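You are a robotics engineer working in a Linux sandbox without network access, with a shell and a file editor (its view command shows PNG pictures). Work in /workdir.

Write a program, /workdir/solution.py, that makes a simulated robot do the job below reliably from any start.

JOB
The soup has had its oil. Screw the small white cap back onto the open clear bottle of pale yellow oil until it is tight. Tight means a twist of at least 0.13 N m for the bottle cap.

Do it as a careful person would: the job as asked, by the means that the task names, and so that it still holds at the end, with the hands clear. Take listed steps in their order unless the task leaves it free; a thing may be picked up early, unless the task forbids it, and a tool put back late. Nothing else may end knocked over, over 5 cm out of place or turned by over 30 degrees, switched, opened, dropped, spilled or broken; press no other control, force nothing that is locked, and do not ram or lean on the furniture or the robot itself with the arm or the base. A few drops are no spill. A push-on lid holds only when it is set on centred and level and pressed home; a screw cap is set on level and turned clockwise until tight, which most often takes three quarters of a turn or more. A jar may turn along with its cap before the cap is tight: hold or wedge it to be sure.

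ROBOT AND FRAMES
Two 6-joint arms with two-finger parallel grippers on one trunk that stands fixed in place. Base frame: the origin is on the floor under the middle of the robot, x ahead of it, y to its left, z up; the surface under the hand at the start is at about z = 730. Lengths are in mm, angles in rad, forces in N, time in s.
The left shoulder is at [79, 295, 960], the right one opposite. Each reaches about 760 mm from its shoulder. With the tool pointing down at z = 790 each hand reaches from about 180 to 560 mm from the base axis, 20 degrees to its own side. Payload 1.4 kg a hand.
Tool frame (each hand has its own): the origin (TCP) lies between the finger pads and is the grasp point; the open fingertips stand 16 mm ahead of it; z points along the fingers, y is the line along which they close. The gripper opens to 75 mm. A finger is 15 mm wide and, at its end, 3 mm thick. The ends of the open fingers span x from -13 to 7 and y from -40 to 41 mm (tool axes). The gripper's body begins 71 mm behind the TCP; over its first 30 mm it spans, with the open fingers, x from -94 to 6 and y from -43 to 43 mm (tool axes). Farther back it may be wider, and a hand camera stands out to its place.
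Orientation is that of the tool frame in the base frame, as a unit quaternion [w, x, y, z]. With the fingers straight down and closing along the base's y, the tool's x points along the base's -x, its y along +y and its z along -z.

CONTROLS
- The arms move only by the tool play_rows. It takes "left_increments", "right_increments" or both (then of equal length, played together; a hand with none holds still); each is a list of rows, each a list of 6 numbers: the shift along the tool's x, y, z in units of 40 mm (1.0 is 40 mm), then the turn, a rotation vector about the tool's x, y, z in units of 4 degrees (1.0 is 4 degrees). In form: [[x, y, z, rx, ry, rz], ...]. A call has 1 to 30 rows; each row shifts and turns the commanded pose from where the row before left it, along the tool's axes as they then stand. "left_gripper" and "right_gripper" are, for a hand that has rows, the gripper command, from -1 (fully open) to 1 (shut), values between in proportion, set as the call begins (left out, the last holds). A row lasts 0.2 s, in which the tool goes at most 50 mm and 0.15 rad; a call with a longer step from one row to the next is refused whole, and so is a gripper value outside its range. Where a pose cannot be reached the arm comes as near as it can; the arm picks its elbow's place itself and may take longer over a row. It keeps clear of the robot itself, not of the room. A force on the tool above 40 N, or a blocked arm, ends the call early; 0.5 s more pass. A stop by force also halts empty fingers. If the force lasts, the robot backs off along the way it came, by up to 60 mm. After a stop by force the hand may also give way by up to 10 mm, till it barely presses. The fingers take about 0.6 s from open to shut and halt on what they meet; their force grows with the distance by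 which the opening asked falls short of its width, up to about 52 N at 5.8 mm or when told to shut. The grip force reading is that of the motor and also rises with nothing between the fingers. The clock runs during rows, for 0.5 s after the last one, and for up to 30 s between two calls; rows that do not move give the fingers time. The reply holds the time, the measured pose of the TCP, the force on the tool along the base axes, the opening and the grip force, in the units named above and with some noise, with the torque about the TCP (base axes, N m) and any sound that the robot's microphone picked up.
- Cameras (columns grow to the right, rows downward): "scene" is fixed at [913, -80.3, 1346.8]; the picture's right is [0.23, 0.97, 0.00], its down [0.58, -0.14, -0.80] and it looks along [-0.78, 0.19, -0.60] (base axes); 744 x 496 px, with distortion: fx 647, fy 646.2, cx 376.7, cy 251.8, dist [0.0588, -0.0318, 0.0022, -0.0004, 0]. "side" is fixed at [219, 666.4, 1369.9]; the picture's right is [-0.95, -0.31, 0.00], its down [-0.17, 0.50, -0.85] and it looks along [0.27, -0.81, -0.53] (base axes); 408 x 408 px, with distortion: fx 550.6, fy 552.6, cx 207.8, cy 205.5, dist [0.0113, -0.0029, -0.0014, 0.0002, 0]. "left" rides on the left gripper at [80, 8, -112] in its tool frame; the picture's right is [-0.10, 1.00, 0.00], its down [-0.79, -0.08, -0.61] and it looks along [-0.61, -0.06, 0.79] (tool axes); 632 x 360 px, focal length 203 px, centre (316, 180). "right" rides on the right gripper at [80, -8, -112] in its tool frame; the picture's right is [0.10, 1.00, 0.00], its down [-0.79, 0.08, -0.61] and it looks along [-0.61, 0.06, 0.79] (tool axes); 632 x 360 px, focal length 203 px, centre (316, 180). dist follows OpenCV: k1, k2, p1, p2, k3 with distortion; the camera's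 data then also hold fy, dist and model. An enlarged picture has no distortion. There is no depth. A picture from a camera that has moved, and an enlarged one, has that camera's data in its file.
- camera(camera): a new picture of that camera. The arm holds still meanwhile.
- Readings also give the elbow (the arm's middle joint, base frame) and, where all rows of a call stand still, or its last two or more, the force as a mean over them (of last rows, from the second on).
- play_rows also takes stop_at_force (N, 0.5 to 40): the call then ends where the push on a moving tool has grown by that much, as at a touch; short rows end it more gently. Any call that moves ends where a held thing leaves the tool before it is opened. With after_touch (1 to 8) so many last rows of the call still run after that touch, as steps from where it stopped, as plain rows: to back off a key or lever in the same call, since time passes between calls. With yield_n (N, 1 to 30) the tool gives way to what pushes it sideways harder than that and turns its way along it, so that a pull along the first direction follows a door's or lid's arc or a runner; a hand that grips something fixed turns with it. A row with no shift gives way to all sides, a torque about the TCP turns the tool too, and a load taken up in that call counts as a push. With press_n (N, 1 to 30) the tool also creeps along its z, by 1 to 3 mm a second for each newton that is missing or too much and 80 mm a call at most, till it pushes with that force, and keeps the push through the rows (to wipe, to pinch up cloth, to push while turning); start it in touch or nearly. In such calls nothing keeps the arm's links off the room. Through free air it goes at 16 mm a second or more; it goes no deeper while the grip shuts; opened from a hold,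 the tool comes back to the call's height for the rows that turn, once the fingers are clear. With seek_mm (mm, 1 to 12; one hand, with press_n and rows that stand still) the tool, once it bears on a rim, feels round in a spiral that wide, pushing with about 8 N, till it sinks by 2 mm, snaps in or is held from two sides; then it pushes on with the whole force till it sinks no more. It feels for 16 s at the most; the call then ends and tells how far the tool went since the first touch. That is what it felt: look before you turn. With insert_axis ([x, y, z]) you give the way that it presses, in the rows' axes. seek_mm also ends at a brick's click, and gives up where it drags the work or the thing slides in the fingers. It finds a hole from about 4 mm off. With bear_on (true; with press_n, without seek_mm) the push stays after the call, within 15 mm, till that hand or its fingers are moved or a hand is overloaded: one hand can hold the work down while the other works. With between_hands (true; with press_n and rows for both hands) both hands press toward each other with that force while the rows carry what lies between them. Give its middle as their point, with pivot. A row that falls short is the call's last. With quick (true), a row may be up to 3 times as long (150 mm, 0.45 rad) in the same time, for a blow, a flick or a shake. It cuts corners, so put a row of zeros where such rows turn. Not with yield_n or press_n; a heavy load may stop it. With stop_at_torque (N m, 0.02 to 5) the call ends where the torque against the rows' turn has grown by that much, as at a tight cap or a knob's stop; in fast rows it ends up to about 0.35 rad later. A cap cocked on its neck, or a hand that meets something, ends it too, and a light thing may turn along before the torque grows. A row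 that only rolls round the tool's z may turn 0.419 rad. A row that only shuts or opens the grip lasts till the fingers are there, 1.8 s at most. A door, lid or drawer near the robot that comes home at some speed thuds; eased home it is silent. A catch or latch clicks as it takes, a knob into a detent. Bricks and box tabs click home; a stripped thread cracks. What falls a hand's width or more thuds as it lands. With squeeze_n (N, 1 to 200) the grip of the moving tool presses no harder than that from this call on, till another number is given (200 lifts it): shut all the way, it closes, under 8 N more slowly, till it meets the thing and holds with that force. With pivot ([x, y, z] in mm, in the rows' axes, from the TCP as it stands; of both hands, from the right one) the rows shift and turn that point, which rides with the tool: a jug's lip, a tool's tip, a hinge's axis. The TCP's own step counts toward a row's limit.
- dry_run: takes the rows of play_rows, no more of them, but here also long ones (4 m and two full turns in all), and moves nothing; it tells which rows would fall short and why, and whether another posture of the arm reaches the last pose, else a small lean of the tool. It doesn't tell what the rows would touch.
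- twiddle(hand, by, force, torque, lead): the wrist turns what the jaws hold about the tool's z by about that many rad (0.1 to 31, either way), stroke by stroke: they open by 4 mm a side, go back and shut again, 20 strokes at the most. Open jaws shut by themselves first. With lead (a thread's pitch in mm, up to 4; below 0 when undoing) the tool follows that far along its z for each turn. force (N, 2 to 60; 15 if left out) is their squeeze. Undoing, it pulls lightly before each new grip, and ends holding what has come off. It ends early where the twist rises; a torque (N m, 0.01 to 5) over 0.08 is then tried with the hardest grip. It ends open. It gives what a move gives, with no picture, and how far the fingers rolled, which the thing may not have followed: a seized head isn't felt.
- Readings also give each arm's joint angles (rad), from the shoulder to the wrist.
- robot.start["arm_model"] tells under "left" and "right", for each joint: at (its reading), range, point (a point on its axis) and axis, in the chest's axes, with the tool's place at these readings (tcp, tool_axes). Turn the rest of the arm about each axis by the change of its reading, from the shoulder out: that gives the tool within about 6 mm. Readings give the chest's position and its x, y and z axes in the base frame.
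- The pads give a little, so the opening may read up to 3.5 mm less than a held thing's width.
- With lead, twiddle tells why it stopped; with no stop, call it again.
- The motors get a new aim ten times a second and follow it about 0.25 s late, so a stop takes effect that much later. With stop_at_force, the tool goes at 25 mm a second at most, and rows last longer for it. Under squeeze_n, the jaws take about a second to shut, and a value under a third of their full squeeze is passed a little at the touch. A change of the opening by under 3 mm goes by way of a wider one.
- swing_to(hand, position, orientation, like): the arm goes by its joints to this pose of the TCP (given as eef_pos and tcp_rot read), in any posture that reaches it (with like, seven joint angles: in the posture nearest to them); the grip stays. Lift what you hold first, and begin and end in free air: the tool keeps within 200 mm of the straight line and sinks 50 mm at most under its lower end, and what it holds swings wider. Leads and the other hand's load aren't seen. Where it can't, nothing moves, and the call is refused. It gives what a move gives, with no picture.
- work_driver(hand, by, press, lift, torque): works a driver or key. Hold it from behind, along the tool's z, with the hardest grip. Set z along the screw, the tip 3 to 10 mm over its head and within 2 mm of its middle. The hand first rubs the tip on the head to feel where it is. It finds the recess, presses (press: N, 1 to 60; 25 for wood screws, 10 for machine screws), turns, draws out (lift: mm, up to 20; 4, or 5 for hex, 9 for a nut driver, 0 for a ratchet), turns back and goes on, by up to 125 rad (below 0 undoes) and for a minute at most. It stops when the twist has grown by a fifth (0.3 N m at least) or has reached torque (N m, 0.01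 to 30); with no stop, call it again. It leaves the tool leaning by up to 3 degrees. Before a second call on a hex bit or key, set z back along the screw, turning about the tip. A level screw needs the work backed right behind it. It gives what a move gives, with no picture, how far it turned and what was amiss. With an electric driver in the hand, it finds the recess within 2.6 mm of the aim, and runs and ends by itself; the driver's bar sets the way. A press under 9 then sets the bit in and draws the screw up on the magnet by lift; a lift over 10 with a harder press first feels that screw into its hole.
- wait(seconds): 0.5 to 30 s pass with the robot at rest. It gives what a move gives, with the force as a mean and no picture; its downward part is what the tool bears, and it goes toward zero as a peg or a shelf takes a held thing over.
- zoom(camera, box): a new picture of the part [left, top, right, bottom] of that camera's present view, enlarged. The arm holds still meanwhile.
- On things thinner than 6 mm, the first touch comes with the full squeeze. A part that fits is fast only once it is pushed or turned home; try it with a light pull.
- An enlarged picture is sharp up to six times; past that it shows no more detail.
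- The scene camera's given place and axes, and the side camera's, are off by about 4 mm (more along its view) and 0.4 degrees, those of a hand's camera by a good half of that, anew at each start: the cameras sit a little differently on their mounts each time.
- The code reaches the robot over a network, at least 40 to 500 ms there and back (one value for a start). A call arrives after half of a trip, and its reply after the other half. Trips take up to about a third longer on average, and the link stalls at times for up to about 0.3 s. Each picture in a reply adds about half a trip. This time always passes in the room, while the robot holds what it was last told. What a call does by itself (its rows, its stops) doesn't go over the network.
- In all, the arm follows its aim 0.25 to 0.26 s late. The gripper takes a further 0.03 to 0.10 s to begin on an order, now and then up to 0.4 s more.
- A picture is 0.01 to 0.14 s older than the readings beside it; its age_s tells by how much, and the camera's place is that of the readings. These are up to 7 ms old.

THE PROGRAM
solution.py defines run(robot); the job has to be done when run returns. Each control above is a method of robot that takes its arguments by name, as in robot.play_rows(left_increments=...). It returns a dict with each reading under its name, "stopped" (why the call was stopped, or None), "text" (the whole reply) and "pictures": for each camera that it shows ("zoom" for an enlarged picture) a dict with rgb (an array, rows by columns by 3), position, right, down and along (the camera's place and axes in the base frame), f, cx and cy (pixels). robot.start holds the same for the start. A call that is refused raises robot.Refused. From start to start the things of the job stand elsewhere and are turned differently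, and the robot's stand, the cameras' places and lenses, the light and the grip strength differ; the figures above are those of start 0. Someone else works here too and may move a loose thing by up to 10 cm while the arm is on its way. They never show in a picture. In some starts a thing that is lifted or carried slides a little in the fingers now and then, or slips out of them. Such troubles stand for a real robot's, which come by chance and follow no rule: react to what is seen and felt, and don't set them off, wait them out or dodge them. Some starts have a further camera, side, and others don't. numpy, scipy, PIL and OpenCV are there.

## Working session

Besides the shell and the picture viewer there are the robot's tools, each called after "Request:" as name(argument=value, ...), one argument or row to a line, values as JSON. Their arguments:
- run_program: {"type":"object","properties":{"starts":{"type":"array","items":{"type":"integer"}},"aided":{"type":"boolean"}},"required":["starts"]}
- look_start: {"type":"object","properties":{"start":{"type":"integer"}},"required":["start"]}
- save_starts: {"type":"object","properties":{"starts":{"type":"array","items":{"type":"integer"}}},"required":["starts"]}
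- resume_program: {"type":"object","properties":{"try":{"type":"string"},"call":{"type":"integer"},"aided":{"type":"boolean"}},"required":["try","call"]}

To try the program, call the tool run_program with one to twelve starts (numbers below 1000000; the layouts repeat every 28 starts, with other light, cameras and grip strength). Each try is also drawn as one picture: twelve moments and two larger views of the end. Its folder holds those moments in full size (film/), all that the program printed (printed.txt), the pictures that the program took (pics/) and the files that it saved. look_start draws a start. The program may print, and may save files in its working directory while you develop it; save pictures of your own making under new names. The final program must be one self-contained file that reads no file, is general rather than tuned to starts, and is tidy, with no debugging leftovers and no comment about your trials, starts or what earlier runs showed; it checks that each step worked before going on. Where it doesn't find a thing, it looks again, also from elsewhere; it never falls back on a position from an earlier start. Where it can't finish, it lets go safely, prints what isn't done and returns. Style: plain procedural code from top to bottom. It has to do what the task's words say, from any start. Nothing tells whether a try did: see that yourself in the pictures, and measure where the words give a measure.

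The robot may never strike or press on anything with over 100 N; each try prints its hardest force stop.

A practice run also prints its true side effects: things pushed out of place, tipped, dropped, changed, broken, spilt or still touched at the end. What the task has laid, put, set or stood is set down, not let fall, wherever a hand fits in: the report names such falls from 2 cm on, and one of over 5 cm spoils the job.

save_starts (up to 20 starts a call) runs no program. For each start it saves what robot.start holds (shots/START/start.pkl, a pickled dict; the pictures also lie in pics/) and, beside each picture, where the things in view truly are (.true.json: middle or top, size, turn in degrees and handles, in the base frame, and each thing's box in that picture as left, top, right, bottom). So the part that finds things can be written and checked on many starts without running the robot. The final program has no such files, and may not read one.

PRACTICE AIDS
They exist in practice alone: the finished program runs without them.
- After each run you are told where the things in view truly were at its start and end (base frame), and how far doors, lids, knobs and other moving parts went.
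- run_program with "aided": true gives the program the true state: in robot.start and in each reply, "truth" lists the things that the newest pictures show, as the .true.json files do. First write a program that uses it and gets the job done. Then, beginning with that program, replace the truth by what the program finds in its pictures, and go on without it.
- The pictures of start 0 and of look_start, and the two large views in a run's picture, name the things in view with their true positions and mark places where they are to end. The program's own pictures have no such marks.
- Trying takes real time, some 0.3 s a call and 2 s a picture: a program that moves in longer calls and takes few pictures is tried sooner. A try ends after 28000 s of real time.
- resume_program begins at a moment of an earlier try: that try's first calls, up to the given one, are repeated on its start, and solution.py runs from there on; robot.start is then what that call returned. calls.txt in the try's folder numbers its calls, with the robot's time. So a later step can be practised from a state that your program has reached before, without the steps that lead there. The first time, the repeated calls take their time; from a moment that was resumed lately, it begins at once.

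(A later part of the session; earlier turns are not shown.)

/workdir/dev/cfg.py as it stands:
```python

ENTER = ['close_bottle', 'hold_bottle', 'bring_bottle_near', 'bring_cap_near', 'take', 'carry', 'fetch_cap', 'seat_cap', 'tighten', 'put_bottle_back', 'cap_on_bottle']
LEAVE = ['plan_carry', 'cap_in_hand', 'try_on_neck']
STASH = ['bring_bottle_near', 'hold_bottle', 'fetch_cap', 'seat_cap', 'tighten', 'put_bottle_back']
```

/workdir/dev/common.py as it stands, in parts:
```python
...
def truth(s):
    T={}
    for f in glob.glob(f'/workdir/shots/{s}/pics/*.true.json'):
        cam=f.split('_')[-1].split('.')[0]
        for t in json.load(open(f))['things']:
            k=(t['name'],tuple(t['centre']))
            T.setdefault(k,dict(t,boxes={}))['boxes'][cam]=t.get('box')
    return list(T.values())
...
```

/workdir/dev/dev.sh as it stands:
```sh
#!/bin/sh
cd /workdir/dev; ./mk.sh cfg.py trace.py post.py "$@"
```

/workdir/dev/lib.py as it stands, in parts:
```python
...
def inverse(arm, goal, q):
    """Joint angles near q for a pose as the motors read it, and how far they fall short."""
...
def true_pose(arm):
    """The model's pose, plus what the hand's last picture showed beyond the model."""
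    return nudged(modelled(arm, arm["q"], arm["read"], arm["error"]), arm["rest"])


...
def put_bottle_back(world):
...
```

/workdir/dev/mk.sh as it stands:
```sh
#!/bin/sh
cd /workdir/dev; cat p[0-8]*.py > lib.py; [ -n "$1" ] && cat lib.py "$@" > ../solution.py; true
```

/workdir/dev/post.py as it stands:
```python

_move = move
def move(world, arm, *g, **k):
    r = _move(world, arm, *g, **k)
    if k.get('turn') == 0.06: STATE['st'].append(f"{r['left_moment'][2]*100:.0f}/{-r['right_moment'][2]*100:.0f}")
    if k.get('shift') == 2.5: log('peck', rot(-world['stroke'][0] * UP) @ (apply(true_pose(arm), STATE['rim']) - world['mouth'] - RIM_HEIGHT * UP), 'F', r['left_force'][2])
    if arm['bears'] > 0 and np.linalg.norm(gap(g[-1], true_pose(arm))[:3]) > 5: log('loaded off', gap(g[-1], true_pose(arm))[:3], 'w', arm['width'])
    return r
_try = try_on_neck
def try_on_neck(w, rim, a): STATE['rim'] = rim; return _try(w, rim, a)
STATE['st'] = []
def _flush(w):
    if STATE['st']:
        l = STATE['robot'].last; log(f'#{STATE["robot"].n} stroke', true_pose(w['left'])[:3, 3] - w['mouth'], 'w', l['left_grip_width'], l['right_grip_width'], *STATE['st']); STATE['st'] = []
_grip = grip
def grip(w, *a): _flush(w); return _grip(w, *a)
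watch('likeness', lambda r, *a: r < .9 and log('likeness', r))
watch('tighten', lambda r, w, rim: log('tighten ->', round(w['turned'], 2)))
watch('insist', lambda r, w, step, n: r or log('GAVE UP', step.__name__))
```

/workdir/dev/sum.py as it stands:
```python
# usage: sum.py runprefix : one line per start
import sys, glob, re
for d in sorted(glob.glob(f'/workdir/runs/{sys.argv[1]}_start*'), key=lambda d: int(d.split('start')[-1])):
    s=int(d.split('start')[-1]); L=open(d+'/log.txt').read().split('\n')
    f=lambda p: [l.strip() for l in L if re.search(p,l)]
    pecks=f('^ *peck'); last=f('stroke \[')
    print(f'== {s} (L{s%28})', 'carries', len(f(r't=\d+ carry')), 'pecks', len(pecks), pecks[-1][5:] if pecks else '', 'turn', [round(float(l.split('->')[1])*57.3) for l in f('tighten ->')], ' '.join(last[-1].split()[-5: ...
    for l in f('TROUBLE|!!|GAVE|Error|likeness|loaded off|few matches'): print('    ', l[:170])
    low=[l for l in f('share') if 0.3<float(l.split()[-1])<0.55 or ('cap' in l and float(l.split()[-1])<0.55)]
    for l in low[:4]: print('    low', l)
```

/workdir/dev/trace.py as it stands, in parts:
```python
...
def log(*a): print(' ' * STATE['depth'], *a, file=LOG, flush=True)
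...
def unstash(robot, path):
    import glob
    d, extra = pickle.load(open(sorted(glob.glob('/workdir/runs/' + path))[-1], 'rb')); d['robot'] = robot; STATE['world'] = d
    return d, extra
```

Request:
run_program(
  starts=[572095,234920,681135,329506,730145,634041,772658,679412,598781,486867,27165,771576],
)

```text
start 572095: the program ran to its end; ended at 265 s after 124 calls; force stops 0; side effects: none; picture: runs/036_start572095/film.png
truly, at the start (base frame, mm): almond oil bottle middle [404.0, 75.0, 802.0], turned -129.0 degrees; marrow piece middle [461.0, -191.0, 825.0], turned 90.0 degrees; green pepper piece middle [489.0, -152.0, 824.0], turned 90.0 degrees; cabbage piece middle [505.0, -124.0, 825.0], turned 90.0 degrees; tomato piece middle [484.0, -195.0, 821.0], turned 90.0 degrees; marrow piece middle [500.0, -173.0, 823.0], turned 90.0 degrees; onion piece middle [521.0, -105.0, 823.0], turned 90.0 degrees; bottle cap middle [452.0, -306.0, 867.0], turned 87.0 degrees; cabbage piece middle [518.0, -150.0, 825.0], turned 90.0 degrees; green pepper piece middle [520.0, -164.0, 825.0], turned 90.0 degrees; onion piece middle [528.0, -130.0, 823.0], turned 90.0 degrees; salt shaker middle [410.0, 370.0, 774.0], turned 100.0 degrees; marrow piece middle [498.0, -231.0, 824.0], turned 90.0 degrees; marrow piece middle [536.0, -160.0, 825.0], turned 90.0 degrees; tomato piece middle [528.0, -193.0, 820.0], turned 90.0 degrees; marrow piece middle [558.0, -92.0, 825.0], turned 90.0 degrees
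truly, at the end (base frame, mm): almond oil bottle middle [402.0, 75.0, 802.0], turned -126.0 degrees; bottle cap middle [402.0, 75.0, 870.0], turned -83.0 degrees; salt shaker middle [410.0, 370.0, 774.0], turned 100.0 degrees; pepper shaker middle [400.0, 450.0, 774.0], turned 70.0 degrees; onion piece middle [521.0, -105.0, 823.0], turned 90.0 degrees; cabbage piece middle [505.0, -124.0, 825.0], turned 90.0 degrees; marrow piece middle [558.0, -92.0, 825.0], turned 90.0 degrees; onion piece middle [528.0, -130.0, 823.0], turned 90.0 degrees; green pepper piece middle [489.0, -152.0, 824.0], turned 90.0 degrees; pumpkin piece middle [556.0, -112.0, 822.0], turned 90.0 degrees; cabbage piece middle [518.0, -150.0, 825.0], turned 90.0 degrees; tomato piece middle [551.0, -140.0, 822.0], turned 90.0 degrees; green pepper piece middle [520.0, -164.0, 825.0], turned 90.0 degrees; marrow piece middle [500.0, -173.0, 823.0], turned 90.0 degrees; marrow piece middle [461.0, -191.0, 825.0], turned 90.0 degrees; marrow piece middle [536.0, -160.0, 825.0], turned 90.0 degrees
The cap is on and tight.

start 234920: the program ran to its end; ended at 271 s after 145 calls; force stops 0; side effects: none; picture: runs/036_start234920/film.png
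truly, at the start (base frame, mm): almond oil bottle middle [328.0, 46.0, 802.0], turned 108.0 degrees; marrow piece middle [411.0, -191.0, 825.0], turned 90.0 degrees; green pepper piece middle [439.0, -152.0, 824.0], turned 90.0 degrees; cabbage piece middle [455.0, -124.0, 825.0], turned 90.0 degrees; tomato piece middle [434.0, -195.0, 821.0], turned 90.0 degrees; marrow piece middle [450.0, -173.0, 823.0], turned 90.0 degrees; cabbage piece middle [468.0, -150.0, 825.0], turned 90.0 degrees; onion piece middle [471.0, -105.0, 823.0], turned 90.0 degrees; green pepper piece middle [470.0, -164.0, 825.0], turned 90.0 degrees; onion piece middle [478.0, -130.0, 823.0], turned 90.0 degrees; marrow piece middle [486.0, -160.0, 825.0], turned 90.0 degrees; marrow piece middle [448.0, -231.0, 824.0], turned 90.0 degrees; bottle cap middle [402.0, -306.0, 867.0], turned 87.0 degrees; tomato piece middle [478.0, -193.0, 820.0], turned 90.0 degrees; tomato piece middle [501.0, -140.0, 822.0], turned 90.0 degrees; marrow piece middle [508.0, -92.0, 825.0], turned 90.0 degrees
truly, at the end (base frame, mm): almond oil bottle middle [328.0, 52.0, 802.0], turned 91.0 degrees; bottle cap middle [328.0, 52.0, 870.0], turned -6.0 degrees; salt shaker middle [360.0, 370.0, 774.0], turned 100.0 degrees; pepper shaker middle [350.0, 450.0, 774.0], turned 70.0 degrees; onion piece middle [471.0, -105.0, 823.0], turned 90.0 degrees; cabbage piece middle [455.0, -124.0, 825.0], turned 90.0 degrees; green pepper piece middle [439.0, -152.0, 824.0], turned 90.0 degrees; marrow piece middle [508.0, -92.0, 825.0], turned 90.0 degrees; onion piece middle [478.0, -130.0, 823.0], turned 90.0 degrees; soup bowl middle [515.0, 425.0, 758.0], turned 160.0 degrees; cabbage piece middle [468.0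, -150.0, 825.0], turned 90.0 degrees; pumpkin piece middle [506.0, -112.0, 822.0], turned 90.0 degrees; marrow piece middle [411.0, -191.0, 825.0], turned 90.0 degrees; marrow piece middle [450.0, -173.0, 823.0], turned 90.0 degrees; green pepper piece middle [470.0, -164.0, 825.0], turned 90.0 degrees; tomato piece middle [501.0, -140.0, 822.0], turned 90.0 degrees
The cap is on and tight.

start 681135: the program ran to its end; ended at 384 s after 198 calls; force stops 0; side effects: none; picture: runs/036_start681135/film.png
truly, at the start (base frame, mm): almond oil bottle middle [530.0, -76.0, 805.0], turned 15.0 degrees; green pepper piece middle [439.0, -202.0, 824.0], turned 90.0 degrees; tomato piece middle [434.0, -244.0, 821.0], turned 90.0 degrees; marrow piece middle [450.0, -223.0, 823.0], turned 90.0 degrees; cabbage piece middle [468.0, -200.0, 825.0], turned 90.0 degrees; onion piece middle [478.0, -180.0, 823.0], turned 90.0 degrees; marrow piece middle [486.0, -210.0, 825.0], turned 90.0 degrees; marrow piece middle [448.0, -281.0, 824.0], turned 90.0 degrees; bottle cap middle [403.0, -355.0, 867.0], turned 87.0 degrees; tomato piece middle [478.0, -242.0, 820.0], turned 90.0 degrees; tomato piece middle [501.0, -190.0, 822.0], turned 90.0 degrees; marrow piece middle [508.0, -142.0, 825.0], turned 90.0 degrees; pumpkin piece middle [506.0, -162.0, 822.0], turned 90.0 degrees; onion piece middle [476.0, -278.0, 823.0], turned 90.0 degrees; tomato piece middle [517.0, -247.0, 824.0], turned 90.0 degrees; glass serving bowl middle [493.0, -222.0, 786.0], turned 90.0 degrees
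truly, at the end (base frame, mm): almond oil bottle middle [536.0, -83.0, 805.0], turned 16.0 degrees; bottle cap middle [403.0, -355.0, 867.0], turned 87.0 degrees; marrow piece middle [411.0, -241.0, 825.0], turned 90.0 degrees; marrow piece middle [448.0, -281.0, 824.0], turned 90.0 degrees; olive oil bottle middle [403.0, -355.0, 804.0], turned 87.0 degrees; salt shaker middle [360.0, 320.0, 774.0], turned 100.0 degrees; marrow piece middle [466.0, -301.0, 825.0], turned 90.0 degrees; tomato piece middle [434.0, -244.0, 821.0], turned 90.0 degrees; onion piece middle [476.0, -278.0, 823.0], turned 90.0 degrees; pepper shaker middle [350.0, 400.0, 774.0], turned 70.0 degrees; marrow piece middle [450.0, -223.0, 823.0], turned 90.0 degrees; marrow piece middle [500.0, -296.0, 822.0], turned 90.0 degrees; green pepper piece middle [439.0, -202.0, 824.0], turned 90.0 degrees; cabbage piece middle [505.0, -278.0, 826.0], turned 90.0 degrees; tomato piece middle [478.0, -242.0, 820.0], turned 90.0 degrees; cabbage piece middle [468.0, -200.0, 825.0], turned 90.0 degrees
The cap is on and tight.

start 329506: the program ran to its end; ended at 411 s after 244 calls; force stops 0; side effects: none; picture: runs/036_start329506/film.png
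truly, at the start (base frame, mm): almond oil bottle middle [501.0, 11.0, 805.0], turned 143.0 degrees; marrow piece middle [461.0, -141.0, 825.0], turned 90.0 degrees; bottle cap middle [452.0, -256.0, 867.0], turned 87.0 degrees; green pepper piece middle [477.0, -172.0, 825.0], turned 90.0 degrees; tomato piece middle [484.0, -145.0, 821.0], turned 90.0 degrees; green pepper piece middle [489.0, -102.0, 824.0], turned 90.0 degrees; marrow piece middle [500.0, -123.0, 823.0], turned 90.0 degrees; marrow piece middle [498.0, -181.0, 824.0], turned 90.0 degrees; onion piece middle [504.0, -86.0, 825.0], turned 90.0 degrees; cabbage piece middle [505.0, -74.0, 825.0], turned 90.0 degrees; cabbage piece middle [518.0, -100.0, 825.0], turned 90.0 degrees; green pepper piece middle [520.0, -114.0, 825.0], turned 90.0 degrees; olive oil bottle middle [452.0, -256.0, 804.0], turned 87.0 degrees; marrow piece middle [516.0, -201.0, 825.0], turned 90.0 degrees; tomato piece middle [528.0, -143.0, 820.0], turned 90.0 degrees; onion piece middle [526.0, -178.0, 823.0], turned 90.0 degrees
truly, at the end (base frame, mm): almond oil bottle middle [496.0, 15.0, 805.0], turned 142.0 degrees; bottle cap middle [453.0, -256.0, 867.0], turned 87.0 degrees; salt shaker middle [410.0, 420.0, 774.0], turned 100.0 degrees; olive oil bottle middle [453.0, -256.0, 804.0], turned 87.0 degrees; green pepper piece middle [477.0, -172.0, 825.0], turned 90.0 degrees; pepper shaker middle [400.0, 500.0, 774.0], turned 70.0 degrees; marrow piece middle [516.0, -201.0, 825.0], turned 90.0 degrees; marrow piece middle [498.0, -181.0, 824.0], turned 90.0 degrees; marrow piece middle [461.0, -141.0, 825.0], turned 90.0 degrees; tomato piece middle [484.0, -145.0, 821.0], turned 90.0 degrees; onion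 piece middle [526.0, -178.0, 823.0], turned 90.0 degrees; marrow piece middle [550.0, -196.0, 822.0], turned 90.0 degrees; cabbage piece middle [555.0, -178.0, 826.0], turned 90.0 degrees; steel ladle middle [504.0, -449.0, 742.0], turned -126.0 degrees; marrow piece middle [500.0, -123.0, 823.0], turned 90.0 degrees; cabbage piece middle [556.0, -171.0, 826.0], turned 90.0 degrees
Trouble: the left hand was stopped on its way: out of reach
The cap is on and tight.

start 730145: the program ran to its end; ended at 300 s after 169 calls; force stops 0; side effects: none; picture: runs/036_start730145/film.png
truly, at the start (base frame, mm): almond oil bottle middle [466.0, 131.0, 802.0], turned -33.0 degrees; marrow piece middle [411.0, -141.0, 825.0], turned 90.0 degrees; green pepper piece middle [439.0, -102.0, 824.0], turned 90.0 degrees; cabbage piece middle [455.0, -74.0, 825.0], turned 90.0 degrees; tomato piece middle [434.0, -144.0, 821.0], turned 90.0 degrees; marrow piece middle [450.0, -123.0, 823.0], turned 90.0 degrees; onion piece middle [471.0, -55.0, 823.0], turned 90.0 degrees; cabbage piece middle [468.0, -100.0, 825.0], turned 90.0 degrees; green pepper piece middle [470.0, -114.0, 825.0], turned 90.0 degrees; onion piece middle [478.0, -80.0, 823.0], turned 90.0 degrees; salt shaker middle [360.0, 420.0, 774.0], turned 100.0 degrees; bottle cap middle [403.0, -255.0, 867.0], turned 87.0 degrees; marrow piece middle [448.0, -181.0, 824.0], turned 90.0 degrees; marrow piece middle [486.0, -110.0, 825.0], turned 90.0 degrees; tomato piece middle [478.0, -142.0, 820.0], turned 90.0 degrees; marrow piece middle [508.0, -42.0, 825.0], turned 90.0 degrees
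truly, at the end (base frame, mm): almond oil bottle middle [466.0, 133.0, 802.0], turned -34.0 degrees; bottle cap middle [403.0, -255.0, 867.0], turned 87.0 degrees; bottle cap middle [466.0, 133.0, 870.0], turned 169.0 degrees; olive oil bottle middle [403.0, -255.0, 804.0], turned 87.0 degrees; salt shaker middle [360.0, 420.0, 774.0], turned 100.0 degrees; marrow piece middle [466.0, -201.0, 825.0], turned 90.0 degrees; marrow piece middle [448.0, -181.0, 824.0], turned 90.0 degrees; marrow piece middle [411.0, -141.0, 825.0], turned 90.0 degrees; onion piece middle [476.0, -178.0, 823.0], turned 90.0 degrees; tomato piece middle [434.0, -144.0, 821.0], turned 90.0 degrees; marrow piece middle [500.0, -196.0, 822.0], turned 90.0 degrees; pepper shaker middle [350.0, 500.0, 774.0], turned 70.0 degrees; cabbage piece middle [505.0, -178.0, 826.0], turned 90.0 degrees; steel ladle middle [455.0, -448.0, 742.0], turned -126.0 degrees; marrow piece middle [450.0, -123.0, 823.0], turned 90.0 degrees; tomato piece middle [478.0, -142.0, 820.0], turned 90.0 degrees
The cap is on and tight.

start 634041: the program ran to its end; ended at 375 s after 180 calls; force stops 0; side effects: none; picture: runs/036_start634041/film.png
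truly, at the start (base frame, mm): almond oil bottle middle [483.0, 60.0, 802.0], turned -113.0 degrees; marrow piece middle [461.0, -191.0, 825.0], turned 90.0 degrees; green pepper piece middle [489.0, -152.0, 824.0], turned 90.0 degrees; cabbage piece middle [505.0, -124.0, 825.0], turned 90.0 degrees; onion piece middle [504.0, -136.0, 825.0], turned 90.0 degrees; tomato piece middle [484.0, -194.0, 821.0], turned 90.0 degrees; salt shaker middle [410.0, 370.0, 774.0], turned 100.0 degrees; marrow piece middle [500.0, -173.0, 823.0], turned 90.0 degrees; green pepper piece middle [477.0, -222.0, 825.0], turned 90.0 degrees; onion piece middle [521.0, -105.0, 823.0], turned 90.0 degrees; cabbage piece middle [518.0, -150.0, 825.0], turned 90.0 degrees; bottle cap middle [453.0, -305.0, 867.0], turned 87.0 degrees; green pepper piece middle [520.0, -164.0, 825.0], turned 90.0 degrees; onion piece middle [528.0, -130.0, 823.0], turned 90.0 degrees; marrow piece middle [498.0, -231.0, 824.0], turned 90.0 degrees; marrow piece middle [536.0, -160.0, 825.0], turned 90.0 degrees
truly, at the end (base frame, mm): almond oil bottle middle [482.0, 64.0, 802.0], turned -120.0 degrees; bottle cap middle [453.0, -305.0, 867.0], turned 87.0 degrees; salt shaker middle [410.0, 370.0, 774.0], turned 100.0 degrees; olive oil bottle middle [453.0, -305.0, 804.0], turned 87.0 degrees; pepper shaker middle [400.0, 450.0, 774.0], turned 70.0 degrees; green pepper piece middle [477.0, -222.0, 825.0], turned 90.0 degrees; marrow piece middle [461.0, -191.0, 825.0], turned 90.0 degrees; marrow piece middle [498.0, -231.0, 824.0], turned 90.0 degrees; marrow piece middle [516.0, -251.0, 825.0], turned 90.0 degrees; tomato piece middle [484.0, -194.0, 821.0], turned 90.0 degrees; onion piece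 middle [526.0, -228.0, 823.0], turned 90.0 degrees; bottle cap middle [482.0, 64.0, 870.0], turned -102.0 degrees; marrow piece middle [500.0, -173.0, 823.0], turned 90.0 degrees; marrow piece middle [550.0, -246.0, 822.0], turned 90.0 degrees; green pepper piece middle [489.0, -152.0, 824.0], turned 90.0 degrees; cabbage piece middle [555.0, -228.0, 826.0], turned 90.0 degrees
The cap is on and tight.

start 772658: the program ran to its end; ended at 370 s after 181 calls; force stops 0; side effects: none; picture: runs/036_start772658/film.png
truly, at the start (base frame, mm): almond oil bottle middle [568.0, -34.0, 805.0], turned 28.0 degrees; marrow piece middle [461.0, -191.0, 825.0], turned 90.0 degrees; green pepper piece middle [489.0, -152.0, 824.0], turned 90.0 degrees; tomato piece middle [484.0, -194.0, 821.0], turned 90.0 degrees; bottle cap middle [453.0, -305.0, 867.0], turned 87.0 degrees; green pepper piece middle [477.0, -222.0, 825.0], turned 90.0 degrees; cabbage piece middle [505.0, -124.0, 825.0], turned 90.0 degrees; marrow piece middle [500.0, -173.0, 823.0], turned 90.0 degrees; cabbage piece middle [518.0, -150.0, 825.0], turned 90.0 degrees; onion piece middle [521.0, -105.0, 823.0], turned 90.0 degrees; green pepper piece middle [520.0, -164.0, 825.0], turned 90.0 degrees; marrow piece middle [498.0, -231.0, 824.0], turned 90.0 degrees; onion piece middle [528.0, -130.0, 823.0], turned 90.0 degrees; salt shaker middle [410.0, 370.0, 774.0], turned 100.0 degrees; marrow piece middle [536.0, -160.0, 825.0], turned 90.0 degrees; tomato piece middle [528.0, -192.0, 820.0], turned 90.0 degrees
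truly, at the end (base frame, mm): almond oil bottle middle [574.0, -35.0, 805.0], turned 30.0 degrees; bottle cap middle [453.0, -305.0, 867.0], turned 87.0 degrees; salt shaker middle [410.0, 370.0, 774.0], turned 100.0 degrees; olive oil bottle middle [453.0, -305.0, 804.0], turned 87.0 degrees; green pepper piece middle [477.0, -222.0, 825.0], turned 90.0 degrees; pepper shaker middle [400.0, 450.0, 774.0], turned 70.0 degrees; marrow piece middle [461.0, -191.0, 825.0], turned 90.0 degrees; marrow piece middle [498.0, -231.0, 824.0], turned 90.0 degrees; marrow piece middle [516.0, -251.0, 825.0], turned 90.0 degrees; tomato piece middle [484.0, -194.0, 821.0], turned 90.0 degrees; onion piece middle [526.0, -228.0, 823.0], turned 90.0 degrees; marrow piece middle [500.0, -173.0, 823.0], turned 90.0 degrees; marrow piece middle [550.0, -246.0, 822.0], turned 90.0 degrees; green pepper piece middle [489.0, -152.0, 824.0], turned 90.0 degrees; cabbage piece middle [555.0, -228.0, 826.0], turned 90.0 degrees; tomato piece middle [528.0, -192.0, 820.0], turned 90.0 degrees
The cap is on and tight.

start 679412: the program ran to its end; ended at 256 s after 119 calls; force stops 0; side effects: none; picture: runs/036_start679412/film.png
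truly, at the start (base frame, mm): almond oil bottle middle [371.0, 105.0, 802.0], turned -148.0 degrees; marrow piece middle [460.0, 259.0, 825.0], turned 135.0 degrees; onion piece middle [443.0, 224.0, 823.0], turned 135.0 degrees; pumpkin piece middle [472.0, 243.0, 822.0], turned 135.0 degrees; cabbage piece middle [445.0, 199.0, 825.0], turned 135.0 degrees; onion piece middle [466.0, 211.0, 823.0], turned 135.0 degrees; marrow piece middle [509.0, 267.0, 824.0], turned 135.0 degrees; bottle cap middle [354.0, 410.0, 738.0], turned 135.0 degrees; tomato piece middle [489.0, 220.0, 822.0], turned 135.0 degrees; cabbage piece middle [472.0, 189.0, 825.0], turned 135.0 degrees; marrow piece middle [518.0, 249.0, 823.0], turned 135.0 degrees; green pepper piece middle [454.0, 168.0, 824.0], turned 135.0 degrees; marrow piece middle [492.0, 195.0, 825.0], turned 135.0 degrees; green pepper piece middle [483.0, 181.0, 825.0], turned 135.0 degrees; marrow piece middle [476.0, 161.0, 823.0], turned 135.0 degrees; marrow piece middle [547.0, 254.0, 824.0], turned 135.0 degrees
truly, at the end (base frame, mm): almond oil bottle middle [370.0, 104.0, 802.0], turned -146.0 degrees; bottle cap middle [370.0, 104.0, 870.0], turned -72.0 degrees; marrow piece middle [460.0, 259.0, 825.0], turned 135.0 degrees; marrow piece middle [461.0, 120.0, 825.0], turned 135.0 degrees; onion piece middle [443.0, 224.0, 823.0], turned 135.0 degrees; pumpkin piece middle [472.0, 243.0, 822.0], turned 135.0 degrees; green pepper piece middle [454.0, 168.0, 824.0], turned 135.0 degrees; cabbage piece middle [445.0, 199.0, 825.0], turned 135.0 degrees; tomato piece middle [480.0, 134.0, 821.0], turned 135.0 degrees; onion piece middle [466.0, 211.0, 823.0], turned 135.0 degrees; marrow piece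 middle [476.0, 161.0, 823.0], turned 135.0 degrees; marrow piece middle [509.0, 267.0, 824.0], turned 135.0 degrees; bottle cap middle [536.0, 33.0, 867.0], turned 132.0 degrees; cabbage piece middle [472.0, 189.0, 825.0], turned 135.0 degrees; tomato piece middle [489.0, 220.0, 822.0], turned 135.0 degrees; green pepper piece middle [483.0, 181.0, 825.0], turned 135.0 degrees
The cap is on and tight.

start 598781: the program ran to its end; ended at 304 s after 143 calls; force stops 0; side effects: none; picture: runs/036_start598781/film.png
truly, at the start (base frame, mm): almond oil bottle middle [394.0, 6.0, 802.0], turned -35.0 degrees; marrow piece middle [461.0, -191.0, 825.0], turned 90.0 degrees; green pepper piece middle [489.0, -152.0, 824.0], turned 90.0 degrees; cabbage piece middle [505.0, -124.0, 825.0], turned 90.0 degrees; onion piece middle [504.0, -136.0, 825.0], turned 90.0 degrees; tomato piece middle [484.0, -194.0, 821.0], turned 90.0 degrees; marrow piece middle [500.0, -173.0, 823.0], turned 90.0 degrees; onion piece middle [521.0, -105.0, 823.0], turned 90.0 degrees; cabbage piece middle [518.0, -150.0, 825.0], turned 90.0 degrees; green pepper piece middle [520.0, -164.0, 825.0], turned 90.0 degrees; onion piece middle [528.0, -130.0, 823.0], turned 90.0 degrees; bottle cap middle [453.0, -305.0, 867.0], turned 87.0 degrees; marrow piece middle [498.0, -231.0, 824.0], turned 90.0 degrees; tomato piece middle [528.0, -192.0, 820.0], turned 90.0 degrees; marrow piece middle [558.0, -92.0, 825.0], turned 90.0 degrees; salt shaker middle [410.0, 370.0, 774.0], turned 100.0 degrees
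truly, at the end (base frame, mm): almond oil bottle middle [393.0, 7.0, 802.0], turned -35.0 degrees; bottle cap middle [393.0, 7.0, 870.0], turned -45.0 degrees; salt shaker middle [410.0, 370.0, 774.0], turned 100.0 degrees; cabbage piece middle [505.0, -124.0, 825.0], turned 90.0 degrees; onion piece middle [521.0, -105.0, 823.0], turned 90.0 degrees; onion piece middle [504.0, -136.0, 825.0], turned 90.0 degrees; green pepper piece middle [489.0, -152.0, 824.0], turned 90.0 degrees; onion piece middle [528.0, -130.0, 823.0], turned 90.0 degrees; marrow piece middle [558.0, -92.0, 825.0], turned 90.0 degrees; pepper shaker middle [400.0, 450.0, 774.0], turned 70.0 degrees; cabbage piece middle [518.0, -150.0, 825.0], turned 90.0 degrees; marrow piece middle [461.0, -191.0, 825.0], turned 90.0 degrees; pumpkin piece middle [556.0, -112.0, 822.0], turned 90.0 degrees; marrow piece middle [500.0, -173.0, 823.0], turned 90.0 degrees; green pepper piece middle [520.0, -164.0, 825.0], turned 90.0 degrees; tomato piece middle [551.0, -140.0, 822.0], turned 90.0 degrees
The cap is on and tight.

start 486867: the program ran to its end; ended at 306 s after 145 calls; force stops 0; side effects: none; picture: runs/036_start486867/film.png
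truly, at the start (base frame, mm): almond oil bottle middle [379.0, -23.0, 802.0], turned -97.0 degrees; marrow piece middle [461.0, -191.0, 825.0], turned 90.0 degrees; green pepper piece middle [489.0, -152.0, 824.0], turned 90.0 degrees; bottle cap middle [453.0, -305.0, 867.0], turned 87.0 degrees; tomato piece middle [484.0, -194.0, 821.0], turned 90.0 degrees; green pepper piece middle [477.0, -222.0, 825.0], turned 90.0 degrees; marrow piece middle [500.0, -173.0, 823.0], turned 90.0 degrees; cabbage piece middle [505.0, -124.0, 825.0], turned 90.0 degrees; cabbage piece middle [518.0, -150.0, 825.0], turned 90.0 degrees; marrow piece middle [498.0, -231.0, 824.0], turned 90.0 degrees; green pepper piece middle [520.0, -164.0, 825.0], turned 90.0 degrees; onion piece middle [521.0, -105.0, 823.0], turned 90.0 degrees; onion piece middle [528.0, -130.0, 823.0], turned 90.0 degrees; tomato piece middle [528.0, -192.0, 820.0], turned 90.0 degrees; marrow piece middle [536.0, -160.0, 825.0], turned 90.0 degrees; onion piece middle [526.0, -228.0, 823.0], turned 90.0 degrees
truly, at the end (base frame, mm): almond oil bottle middle [383.0, -24.0, 802.0], turned -103.0 degrees; bottle cap middle [383.0, -24.0, 870.0], turned -68.0 degrees; salt shaker middle [410.0, 370.0, 774.0], turned 100.0 degrees; cabbage piece middle [505.0, -124.0, 825.0], turned 90.0 degrees; onion piece middle [504.0, -136.0, 825.0], turned 90.0 degrees; green pepper piece middle [489.0, -152.0, 824.0], turned 90.0 degrees; onion piece middle [521.0, -105.0, 823.0], turned 90.0 degrees; marrow piece middle [461.0, -191.0, 825.0], turned 90.0 degrees; onion piece middle [528.0, -130.0, 823.0], turned 90.0 degrees; cabbage piece middle [518.0, -150.0, 825.0], turned 90.0 degrees; marrow piece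 middle [500.0, -173.0, 823.0], turned 90.0 degrees; marrow piece middle [558.0, -92.0, 825.0], turned 90.0 degrees; green pepper piece middle [520.0, -164.0, 825.0], turned 90.0 degrees; tomato piece middle [484.0, -194.0, 821.0], turned 90.0 degrees; pumpkin piece middle [556.0, -112.0, 822.0], turned 90.0 degrees; pepper shaker middle [400.0, 450.0, 774.0], turned 70.0 degrees
The cap is on and tight.

start 27165: the program ran to its end; ended at 268 s after 143 calls; force stops 0; side effects: none; picture: runs/036_start27165/film.png
truly, at the start (base frame, mm): almond oil bottle middle [400.0, 44.0, 802.0], turned -14.0 degrees; marrow piece middle [411.0, -191.0, 825.0], turned 90.0 degrees; green pepper piece middle [439.0, -152.0, 824.0], turned 90.0 degrees; cabbage piece middle [455.0, -124.0, 825.0], turned 90.0 degrees; tomato piece middle [434.0, -195.0, 821.0], turned 90.0 degrees; marrow piece middle [450.0, -173.0, 823.0], turned 90.0 degrees; cabbage piece middle [468.0, -150.0, 825.0], turned 90.0 degrees; onion piece middle [471.0, -105.0, 823.0], turned 90.0 degrees; green pepper piece middle [470.0, -164.0, 825.0], turned 90.0 degrees; onion piece middle [478.0, -130.0, 823.0], turned 90.0 degrees; marrow piece middle [448.0, -231.0, 824.0], turned 90.0 degrees; bottle cap middle [402.0, -306.0, 867.0], turned 87.0 degrees; marrow piece middle [486.0, -160.0, 825.0], turned 90.0 degrees; tomato piece middle [478.0, -193.0, 820.0], turned 90.0 degrees; tomato piece middle [501.0, -140.0, 822.0], turned 90.0 degrees; pumpkin piece middle [506.0, -112.0, 822.0], turned 90.0 degrees
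truly, at the end (base frame, mm): almond oil bottle middle [398.0, 43.0, 802.0], turned -20.0 degrees; bottle cap middle [398.0, 43.0, 870.0], turned -72.0 degrees; salt shaker middle [360.0, 370.0, 774.0], turned 100.0 degrees; onion piece middle [471.0, -105.0, 823.0], turned 90.0 degrees; marrow piece middle [508.0, -92.0, 825.0], turned 90.0 degrees; cabbage piece middle [455.0, -124.0, 825.0], turned 90.0 degrees; onion piece middle [478.0, -130.0, 823.0], turned 90.0 degrees; pumpkin piece middle [506.0, -112.0, 822.0], turned 90.0 degrees; pepper shaker middle [350.0, 450.0, 774.0], turned 70.0 degrees; green pepper piece middle [439.0, -152.0, 824.0], turned 90.0 degrees; cabbage piece middle [468.0, -150.0, 825.0], turned 90.0 degrees; tomato piece middle [501.0, -140.0, 822.0], turned 90.0 degrees; green pepper piece middle [470.0, -164.0, 825.0], turned 90.0 degrees; marrow piece middle [486.0, -160.0, 825.0], turned 90.0 degrees; marrow piece middle [450.0, -173.0, 823.0], turned 90.0 degrees; marrow piece middle [548.0, -121.0, 824.0], turned 90.0 degrees
The cap is on and tight.

start 771576: the program ran to its end; ended at 284 s after 140 calls; force stops 0; side effects: none; picture: runs/036_start771576/film.png
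truly, at the start (base frame, mm): almond oil bottle middle [334.0, 5.0, 802.0], turned -162.0 degrees; green pepper piece middle [439.0, -202.0, 824.0], turned 90.0 degrees; marrow piece middle [411.0, -241.0, 825.0], turned 90.0 degrees; cabbage piece middle [456.0, -174.0, 825.0], turned 90.0 degrees; onion piece middle [471.0, -155.0, 823.0], turned 90.0 degrees; marrow piece middle [450.0, -223.0, 823.0], turned 90.0 degrees; cabbage piece middle [468.0, -200.0, 825.0], turned 90.0 degrees; tomato piece middle [434.0, -244.0, 821.0], turned 90.0 degrees; onion piece middle [478.0, -180.0, 823.0], turned 90.0 degrees; green pepper piece middle [470.0, -214.0, 825.0], turned 90.0 degrees; marrow piece middle [486.0, -210.0, 825.0], turned 90.0 degrees; marrow piece middle [508.0, -142.0, 825.0], turned 90.0 degrees; pumpkin piece middle [506.0, -162.0, 822.0], turned 90.0 degrees; tomato piece middle [501.0, -190.0, 822.0], turned 90.0 degrees; marrow piece middle [448.0, -281.0, 824.0], turned 90.0 degrees; tomato piece middle [478.0, -242.0, 820.0], turned 90.0 degrees
truly, at the end (base frame, mm): almond oil bottle middle [337.0, 14.0, 802.0], turned 171.0 degrees; bottle cap middle [337.0, 14.0, 870.0], turned -106.0 degrees; salt shaker middle [360.0, 320.0, 774.0], turned 100.0 degrees; pepper shaker middle [350.0, 400.0, 774.0], turned 70.0 degrees; onion piece middle [471.0, -155.0, 823.0], turned 90.0 degrees; cabbage piece middle [456.0, -174.0, 825.0], turned 90.0 degrees; soup bowl middle [515.0, 375.0, 758.0], turned 160.0 degrees; marrow piece middle [508.0, -142.0, 825.0], turned 90.0 degrees; green pepper piece middle [439.0, -202.0, 824.0], turned 90.0 degrees; onion piece middle [478.0, -180.0, 823.0], turned 90.0 degrees; cabbage piece middle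 [468.0, -200.0, 825.0], turned 90.0 degrees; pumpkin piece middle [506.0, -162.0, 822.0], turned 90.0 degrees; marrow piece middle [411.0, -241.0, 825.0], turned 90.0 degrees; marrow piece middle [450.0, -223.0, 823.0], turned 90.0 degrees; green pepper piece middle [470.0, -214.0, 825.0], turned 90.0 degrees; tomato piece middle [501.0, -190.0, 822.0], turned 90.0 degrees
The cap is on and tight.
```

```bash
cd /workdir/dev; python3 sum.py 036 2>/dev/null
```

```text
== 27165 (L5) carries 1 pecks 2 [ -0.2   0.1 -11.7] F 6.3 turn [278] 25/11 30/12 30/15 28/16 37/27 end 143 268.1 real 915
== 234920 (L0) carries 0 pecks 3 [ -1.2   0.3 -10.6] F 8.6 turn [295] 18/8 -20/-14 12/-1 30/11 37/22 end 145 270.7 real 969
== 329506 (L2) carries 3 pecks 2 [ -0.9   0.4 -12.1] F 5.8 turn [285] 25/12 25/18 29/19 25/17 45/32 end 244 410.8 real 1410
     loaded off [-3.1  0.9 -4.3] w 21.1
     #103 !! left hand out of reach, approached as far as the arm can: row 3 (row 3: the arm would meet the other arm; short by 0.0 mm and 0.052 rad)
     #103 TROUBLE in tighten the left hand was stopped on its way: out of reach
     loaded off [ -3.9   3.3 -12.8] w 24.7
     loaded off [ -5.9   1.5 -18.3] w 24.7
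     loaded off [-4.   2.5  3.1] w 24.7
== 486867 (L3) carries 1 pecks 2 [  0.1   0.5 -12.3] F 5.1 turn [280] 26/14 31/19 26/15 30/18 55/40 end 145 305.4 real 964
== 572095 (L27) carries 1 pecks 3 [  0.4   0.9 -12.7] F 7.2 turn [276] 23/12 23/19 29/20 30/18 54/41 end 124 264.3 real 902
== 598781 (L1) carries 1 pecks 3 [  0.7  -0.3 -11.9] F 5.8 turn [281] w 24.6 35.7 34/22 49/34 end 143 304.4 real 1006
    low #71 cap [400.5   8.  926.3] -> [-2.6  1.8  0.1] share 0.54
== 634041 (L9) carries 3 pecks 3 [ -0.7   0.1 -11.8] F 8.6 turn [278] 25/12 32/13 28/13 29/14 37/16 end 180 374.8 real 1143
== 679412 (L20) carries 0 pecks 2 [ -0.    0.7 -13. ] F 7.3 turn [278] 26/12 27/18 25/18 32/16 41/27 end 119 255.3 real 894
== 681135 (L7) carries 3 pecks 2 [  1.6   0.4 -13.1] F 4.9 turn [278] 27/15 27/17 28/17 25/17 47/39 end 198 384.1 real 1247
     loaded off [-1.3  1.1 -7. ] w 20.6
     loaded off [-3.8  0.4 -3.3] w 20.2
     loaded off [-3.8  2.9 -4.2] w 24.4
     loaded off [-2.8  0.5 -5.6] w 24.4
    low #174 cap [396.9  58.  878. ] -> [-1.7  2.6  0.1] share 0.51
== 730145 (L17) carries 2 pecks 2 [ -1.    0.5 -12.4] F 6.2 turn [280] 17/11 24/18 26/17 34/21 39/24 end 169 300.3 real 922
== 771576 (L8) carries 1 pecks 2 [ -0.6   0.2 -12.2] F 6.4 turn [292] 35.0 12/8 29/13 31/13 47/24 end 140 283.7 real 957
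== 772658 (L26) carries 3 pecks 2 [ -0.3   0.9 -12.5] F 4.8 turn [278] 19/12 24/13 27/15 27/16 43/37 end 181 370.1 real 1248
     loaded off [-3.4  0.7 -3.8] w 21.2
     loaded off [ 4.8 -3.7  4. ] w 24.7
    low #13 mouth [566. -34. 875.] -> [-0.3  1.5 -0. ] share 0.44
```

```bash
cd /workdir/runs; grep -n -E "stroke|TROUBLE|loaded|plan_carry|carry|grip|take ->|!!" 036_start329506/log.txt | cut -c1-190; echo; for s in 234920 771576 634041; do grep -E "stroke \[|grip right" 036_start$s/log.txt | cut -c1-200; echo; done
```

```text
5:   plan_carry  _ bottle [500.7  10.2 874.9] [400.  100.  874.9] -> (<h-33 t24> 38 20)
8:    grip left 10 -> 21.4
9:    grip left 45 -> 21.0
10:   take -> [501.1   9.9 875.1]
11:   #29 t=79 carry  [399.4  99.6 856.2]<h-33 t24> 38
12:    loaded off [-3.1  0.9 -4.3] w 21.1
13:  bring_bottle_near -> heading=55.0 stroke=[74.5  9.5]
14:  #36 t=90 bring_cap_near  heading=55.0 stroke=[74.5  9.5]
15:   plan_carry  _ cap [589.  139.  745.2] [500.  140.  745.2] -> (<h-17 t24> 18 20)
18:    grip left 22 -> 24.7
19:   take -> [588.6 139.1 745.6]
20:   #47 t=113 carry  [496.8 140.  749.3]<h-17 t24> 18
21:  #52 t=120 hold_bottle  heading=55.0 stroke=[74.5  9.5]
23:   grip right 10 -> 36.0
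24:   grip right 200 -> 35.6
29:    grip left 22 -> 24.8
30:   take -> [503.9 136.8 745.1]
40:   #103 !! left hand out of reach, approached as far as the arm can: row 3 (row 3: the arm would meet the other arm; short by 0.0 mm and 0.052 rad)
41:  #103 TROUBLE in tighten the left hand was stopped on its way: out of reach
42: #103 stroke [-1.9 -0.1  5.8] w 24.6 35.6 8/-2
49:   #123 stroke [2.6 2.3 0.6] w 24.8 35.6 6/2 8/6 14/1 11/-0 14/6
50:   #135 stroke [-0.3  1.1  3. ] w 24.6 35.7 6/3 8/11 11/7 9/6 9/10
51:   #151 stroke [1.8 1.  1.5] w 24.5 35.7 5/-8 6/2 3/2 6/6 11/3 6/7 13/5 9/4 10/5
52:   #169 stroke [1.6 0.7 3.8] w 24.4 35.7 8/-0 8/2 7/5 7/7 21/7 25/9 25/12 25/18 29/19 25/17 45/32
60:  plan_carry  _ bottle [393.6 102.4 877.4] [501.1   9.9 877.4] -> (<h-31 t24> 38 20)
62:   grip left 10 -> 25.3
63:   grip left 45 -> 24.2
65:   grip left 10 -> 25.0
66:   grip left 45 -> 24.2
68:   grip left 10 -> 25.2
69:   grip left 45 -> 24.7
70:  take -> [393.6 102.4 877.4]
71:  #230 t=390 carry  [498.1  13.6 855.7]<h-32 t22> 38
72:   loaded off [ -3.9   3.3 -12.8] w 24.7
73:   loaded off [ -5.9   1.5 -18.3] w 24.7
74:   loaded off [-4.   2.5  3.1] w 24.7

   grip right 10 -> 42.5
   grip right 200 -> 42.4
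   #80 stroke [-0.3 -0.6  9.8] w 24.7 42.4 8/2 7/5 14/5
   #87 stroke [ 0.2 -0.7  5.4] w 24.7 42.4 7/4 7/2 9/-3
   #94 stroke [-1.2 -0.9  4.1] w 24.7 42.4 5/-4 5/-2 9/1
   #103 stroke [-0.8 -0.8  5. ] w 24.3 42.4 8/5 2/-5 5/2 6/1 5/3
   #113 stroke [-0.5 -0.9  5.1] w 24.8 42.4 10/10 4/5 6/2 5/1 8/2 5/1
   #126 stroke [-0.1 -0.3  5.8] w 24.8 41.7 10/3 7/1 9/5 22/5 27/9 20/10 28/9 28/14 26/8
   #135 stroke [0.5 3.7 5.3] w 24.6 37.9 18/8 -20/-14 12/-1 30/11 37/22

   grip right 10 -> 43.4
   grip right 200 -> 43.0
   #78 stroke [ 3.1 -2.4  9.2] w 24.7 42.9 11/7 8/-4 8/5
   #85 stroke [-0.3 -2.5  4.7] w 24.9 42.9 8/5 8/2 4/-1
   #92 stroke [ 1.7 -1.   3.2] w 24.7 43.0 10/-2 9/-1 10/-4
   #101 stroke [ 1.4 -0.4  4.7] w 24.6 43.0 7/-3 4/-3 9/-5 10/-7 9/-0
   #111 stroke [ 1.7 -0.7  3.5] w 24.7 43.0 9/3 8/3 8/-2 9/2 9/-1 9/-1
   #122 stroke [3.1 1.9 4.4] w 24.5 39.1 6/2 9/-7 13/5 19/3 21/5 -8/-14 3/-8
   #130 stroke [0.9 0.5 4.5] w 24.3 35.0 12/8 29/13 31/13 47/24

   grip right 10 -> 38.5
   grip right 200 -> 37.9
   #103 stroke [ 0.4 -2.   7.7] w 24.6 37.9 4/1 7/4 8/5 8/5 12/-5
   #112 stroke [-2.9 -1.4  3.8] w 24.9 37.9 11/4 8/-7 9/4 7/3 10/-2
   #123 stroke [-2.4 -0.9  3.6] w 24.8 37.9 11/2 7/-1 7/-4 6/-1 11/-1 11/2 9/-2
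   #136 stroke [-3.1 -0.1  3.6] w 24.8 38.1 8/5 9/-2 12/-2 7/-1 4/-4 9/-1 16/-0 18/9 20/3
   #146 stroke [-0.6  1.4  4.1] w 24.9 37.8 22/10 25/12 32/13 28/13 29/14 37/16
```

```bash
cd /workdir/dev; grep -n -A20 "put_bottle_back" ../runs/036_start329506/log.txt | cut -c1-150 | grep -v grip; python3 - <<'EOF'
from common import *
for t in truth(26):
    if any(k in t['name'] for k in ('tray','almond','cap')): print({k:v for k,v in t.items() if k!='boxes'})
EOF
cat > e16.py <<'EOF'


def job(robot):
    w, _ = unstash(robot, '036_start329506/put_bottle_back.pkl')
    global play
    _play = play
    def play(ww, a, aims, **k):
        r = _play(ww, a, aims, **k)
        if a['hand'] == 'left' and a['width'] < 60:
            log(len(aims), 'aim-read', a['aim'][:3, 3] - a['read'][:3, 3], 'true', true_pose(a)[:3, 3], 'q', a['q'], 'lead', (inverse(a, a['aim'], a['q'])[0] - a['q']) * 1e3, 'F', r['left_force'], a['width'])
        return r
    put_bottle_back(w)
EOF
./dev.sh e16.py
```

```text
58: #176 t=310 put_bottle_back 
59-  #184 cap [394.6 100.5 878. ] -> [-1.   1.9 -0.6] share 0.86
60-  plan_carry  _ bottle [393.6 102.4 877.4] [501.1   9.9 877.4] -> (<h-31 t24> 38 20)
61-  #184 t=328 take  bottle [393.6 102.4 877.4] <h-31 t24>
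64-   settle left [ 2.3 -0.1  2.6]
67-   settle left [ 0.5 -1.7  2.7]
70-  take -> [393.6 102.4 877.4]
71-  #230 t=390 carry  [498.1  13.6 855.7]<h-32 t22> 38
72-   loaded off [ -3.9   3.3 -12.8] w 24.7
73-   loaded off [ -5.9   1.5 -18.3] w 24.7
74-   loaded off [-4.   2.5  3.1] w 24.7
75- end 244 410.8 real 1410
{'name': 'almond oil bottle', 'centre': [568.0, -34.0, 805.0], 'size': [36.0, 36.0, 144.0], 'yaw': 28.0, 'tilt': 0, 'foot_top_z': [733.0, 877.0], 'box': [143, 237, 168, 321]}
{'name': 'bottle cap', 'centre': [453.0, -305.0, 867.0], 'size': [30.0, 29.0, 25.0], 'yaw': 87.0, 'tilt': 0, 'foot_top_z': [854.0, 879.0]}
```

Request:
resume_program(
  try="036_start329506",
  call=176,
)

```text
start 329506: the program ran to its end; ended at 392 s after 53 calls; force stops 0; side effects: none; picture: runs/037_start329506/film.png
truly, at the start (base frame, mm): almond oil bottle middle [501.0, 11.0, 805.0], turned 143.0 degrees; marrow piece middle [461.0, -141.0, 825.0], turned 90.0 degrees; bottle cap middle [452.0, -256.0, 867.0], turned 87.0 degrees; green pepper piece middle [477.0, -172.0, 825.0], turned 90.0 degrees; tomato piece middle [484.0, -145.0, 821.0], turned 90.0 degrees; green pepper piece middle [489.0, -102.0, 824.0], turned 90.0 degrees; marrow piece middle [500.0, -123.0, 823.0], turned 90.0 degrees; marrow piece middle [498.0, -181.0, 824.0], turned 90.0 degrees; onion piece middle [504.0, -86.0, 825.0], turned 90.0 degrees; cabbage piece middle [505.0, -74.0, 825.0], turned 90.0 degrees; cabbage piece middle [518.0, -100.0, 825.0], turned 90.0 degrees; green pepper piece middle [520.0, -114.0, 825.0], turned 90.0 degrees; olive oil bottle middle [452.0, -256.0, 804.0], turned 87.0 degrees; marrow piece middle [516.0, -201.0, 825.0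], turned 90.0 degrees; tomato piece middle [528.0, -143.0, 820.0], turned 90.0 degrees; onion piece middle [526.0, -178.0, 823.0], turned 90.0 degrees
truly, at the end (base frame, mm): almond oil bottle middle [500.0, 14.0, 805.0], turned 143.0 degrees; bottle cap middle [500.0, 14.0, 873.0], turned -76.0 degrees; onion piece middle [521.0, -55.0, 823.0], turned 90.0 degrees; marrow piece middle [558.0, -42.0, 825.0], turned 90.0 degrees; cabbage piece middle [505.0, -74.0, 825.0], turned 90.0 degrees; pumpkin piece middle [556.0, -62.0, 822.0], turned 90.0 degrees; onion piece middle [504.0, -86.0, 825.0], turned 90.0 degrees; onion piece middle [528.0, -80.0, 823.0], turned 90.0 degrees; cabbage piece middle [518.0, -100.0, 825.0], turned 90.0 degrees; green pepper piece middle [489.0, -102.0, 824.0], turned 90.0 degrees; tomato piece middle [551.0, -90.0, 822.0], turned 90.0 degrees; green pepper piece middle [520.0, -114.0, 825.0], turned 90.0 degrees; marrow piece middle [536.0, -110.0, 825.0], turned 90.0 degrees; marrow piece middle [598.0, -71.0, 824.0], turned 90.0 degrees; cabbage piece middle [556.0, -107.0, 826.0], turned 90.0 degrees; green pepper piece middle [578.0, -94.0, 825.0], turned 90.0 degrees
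```

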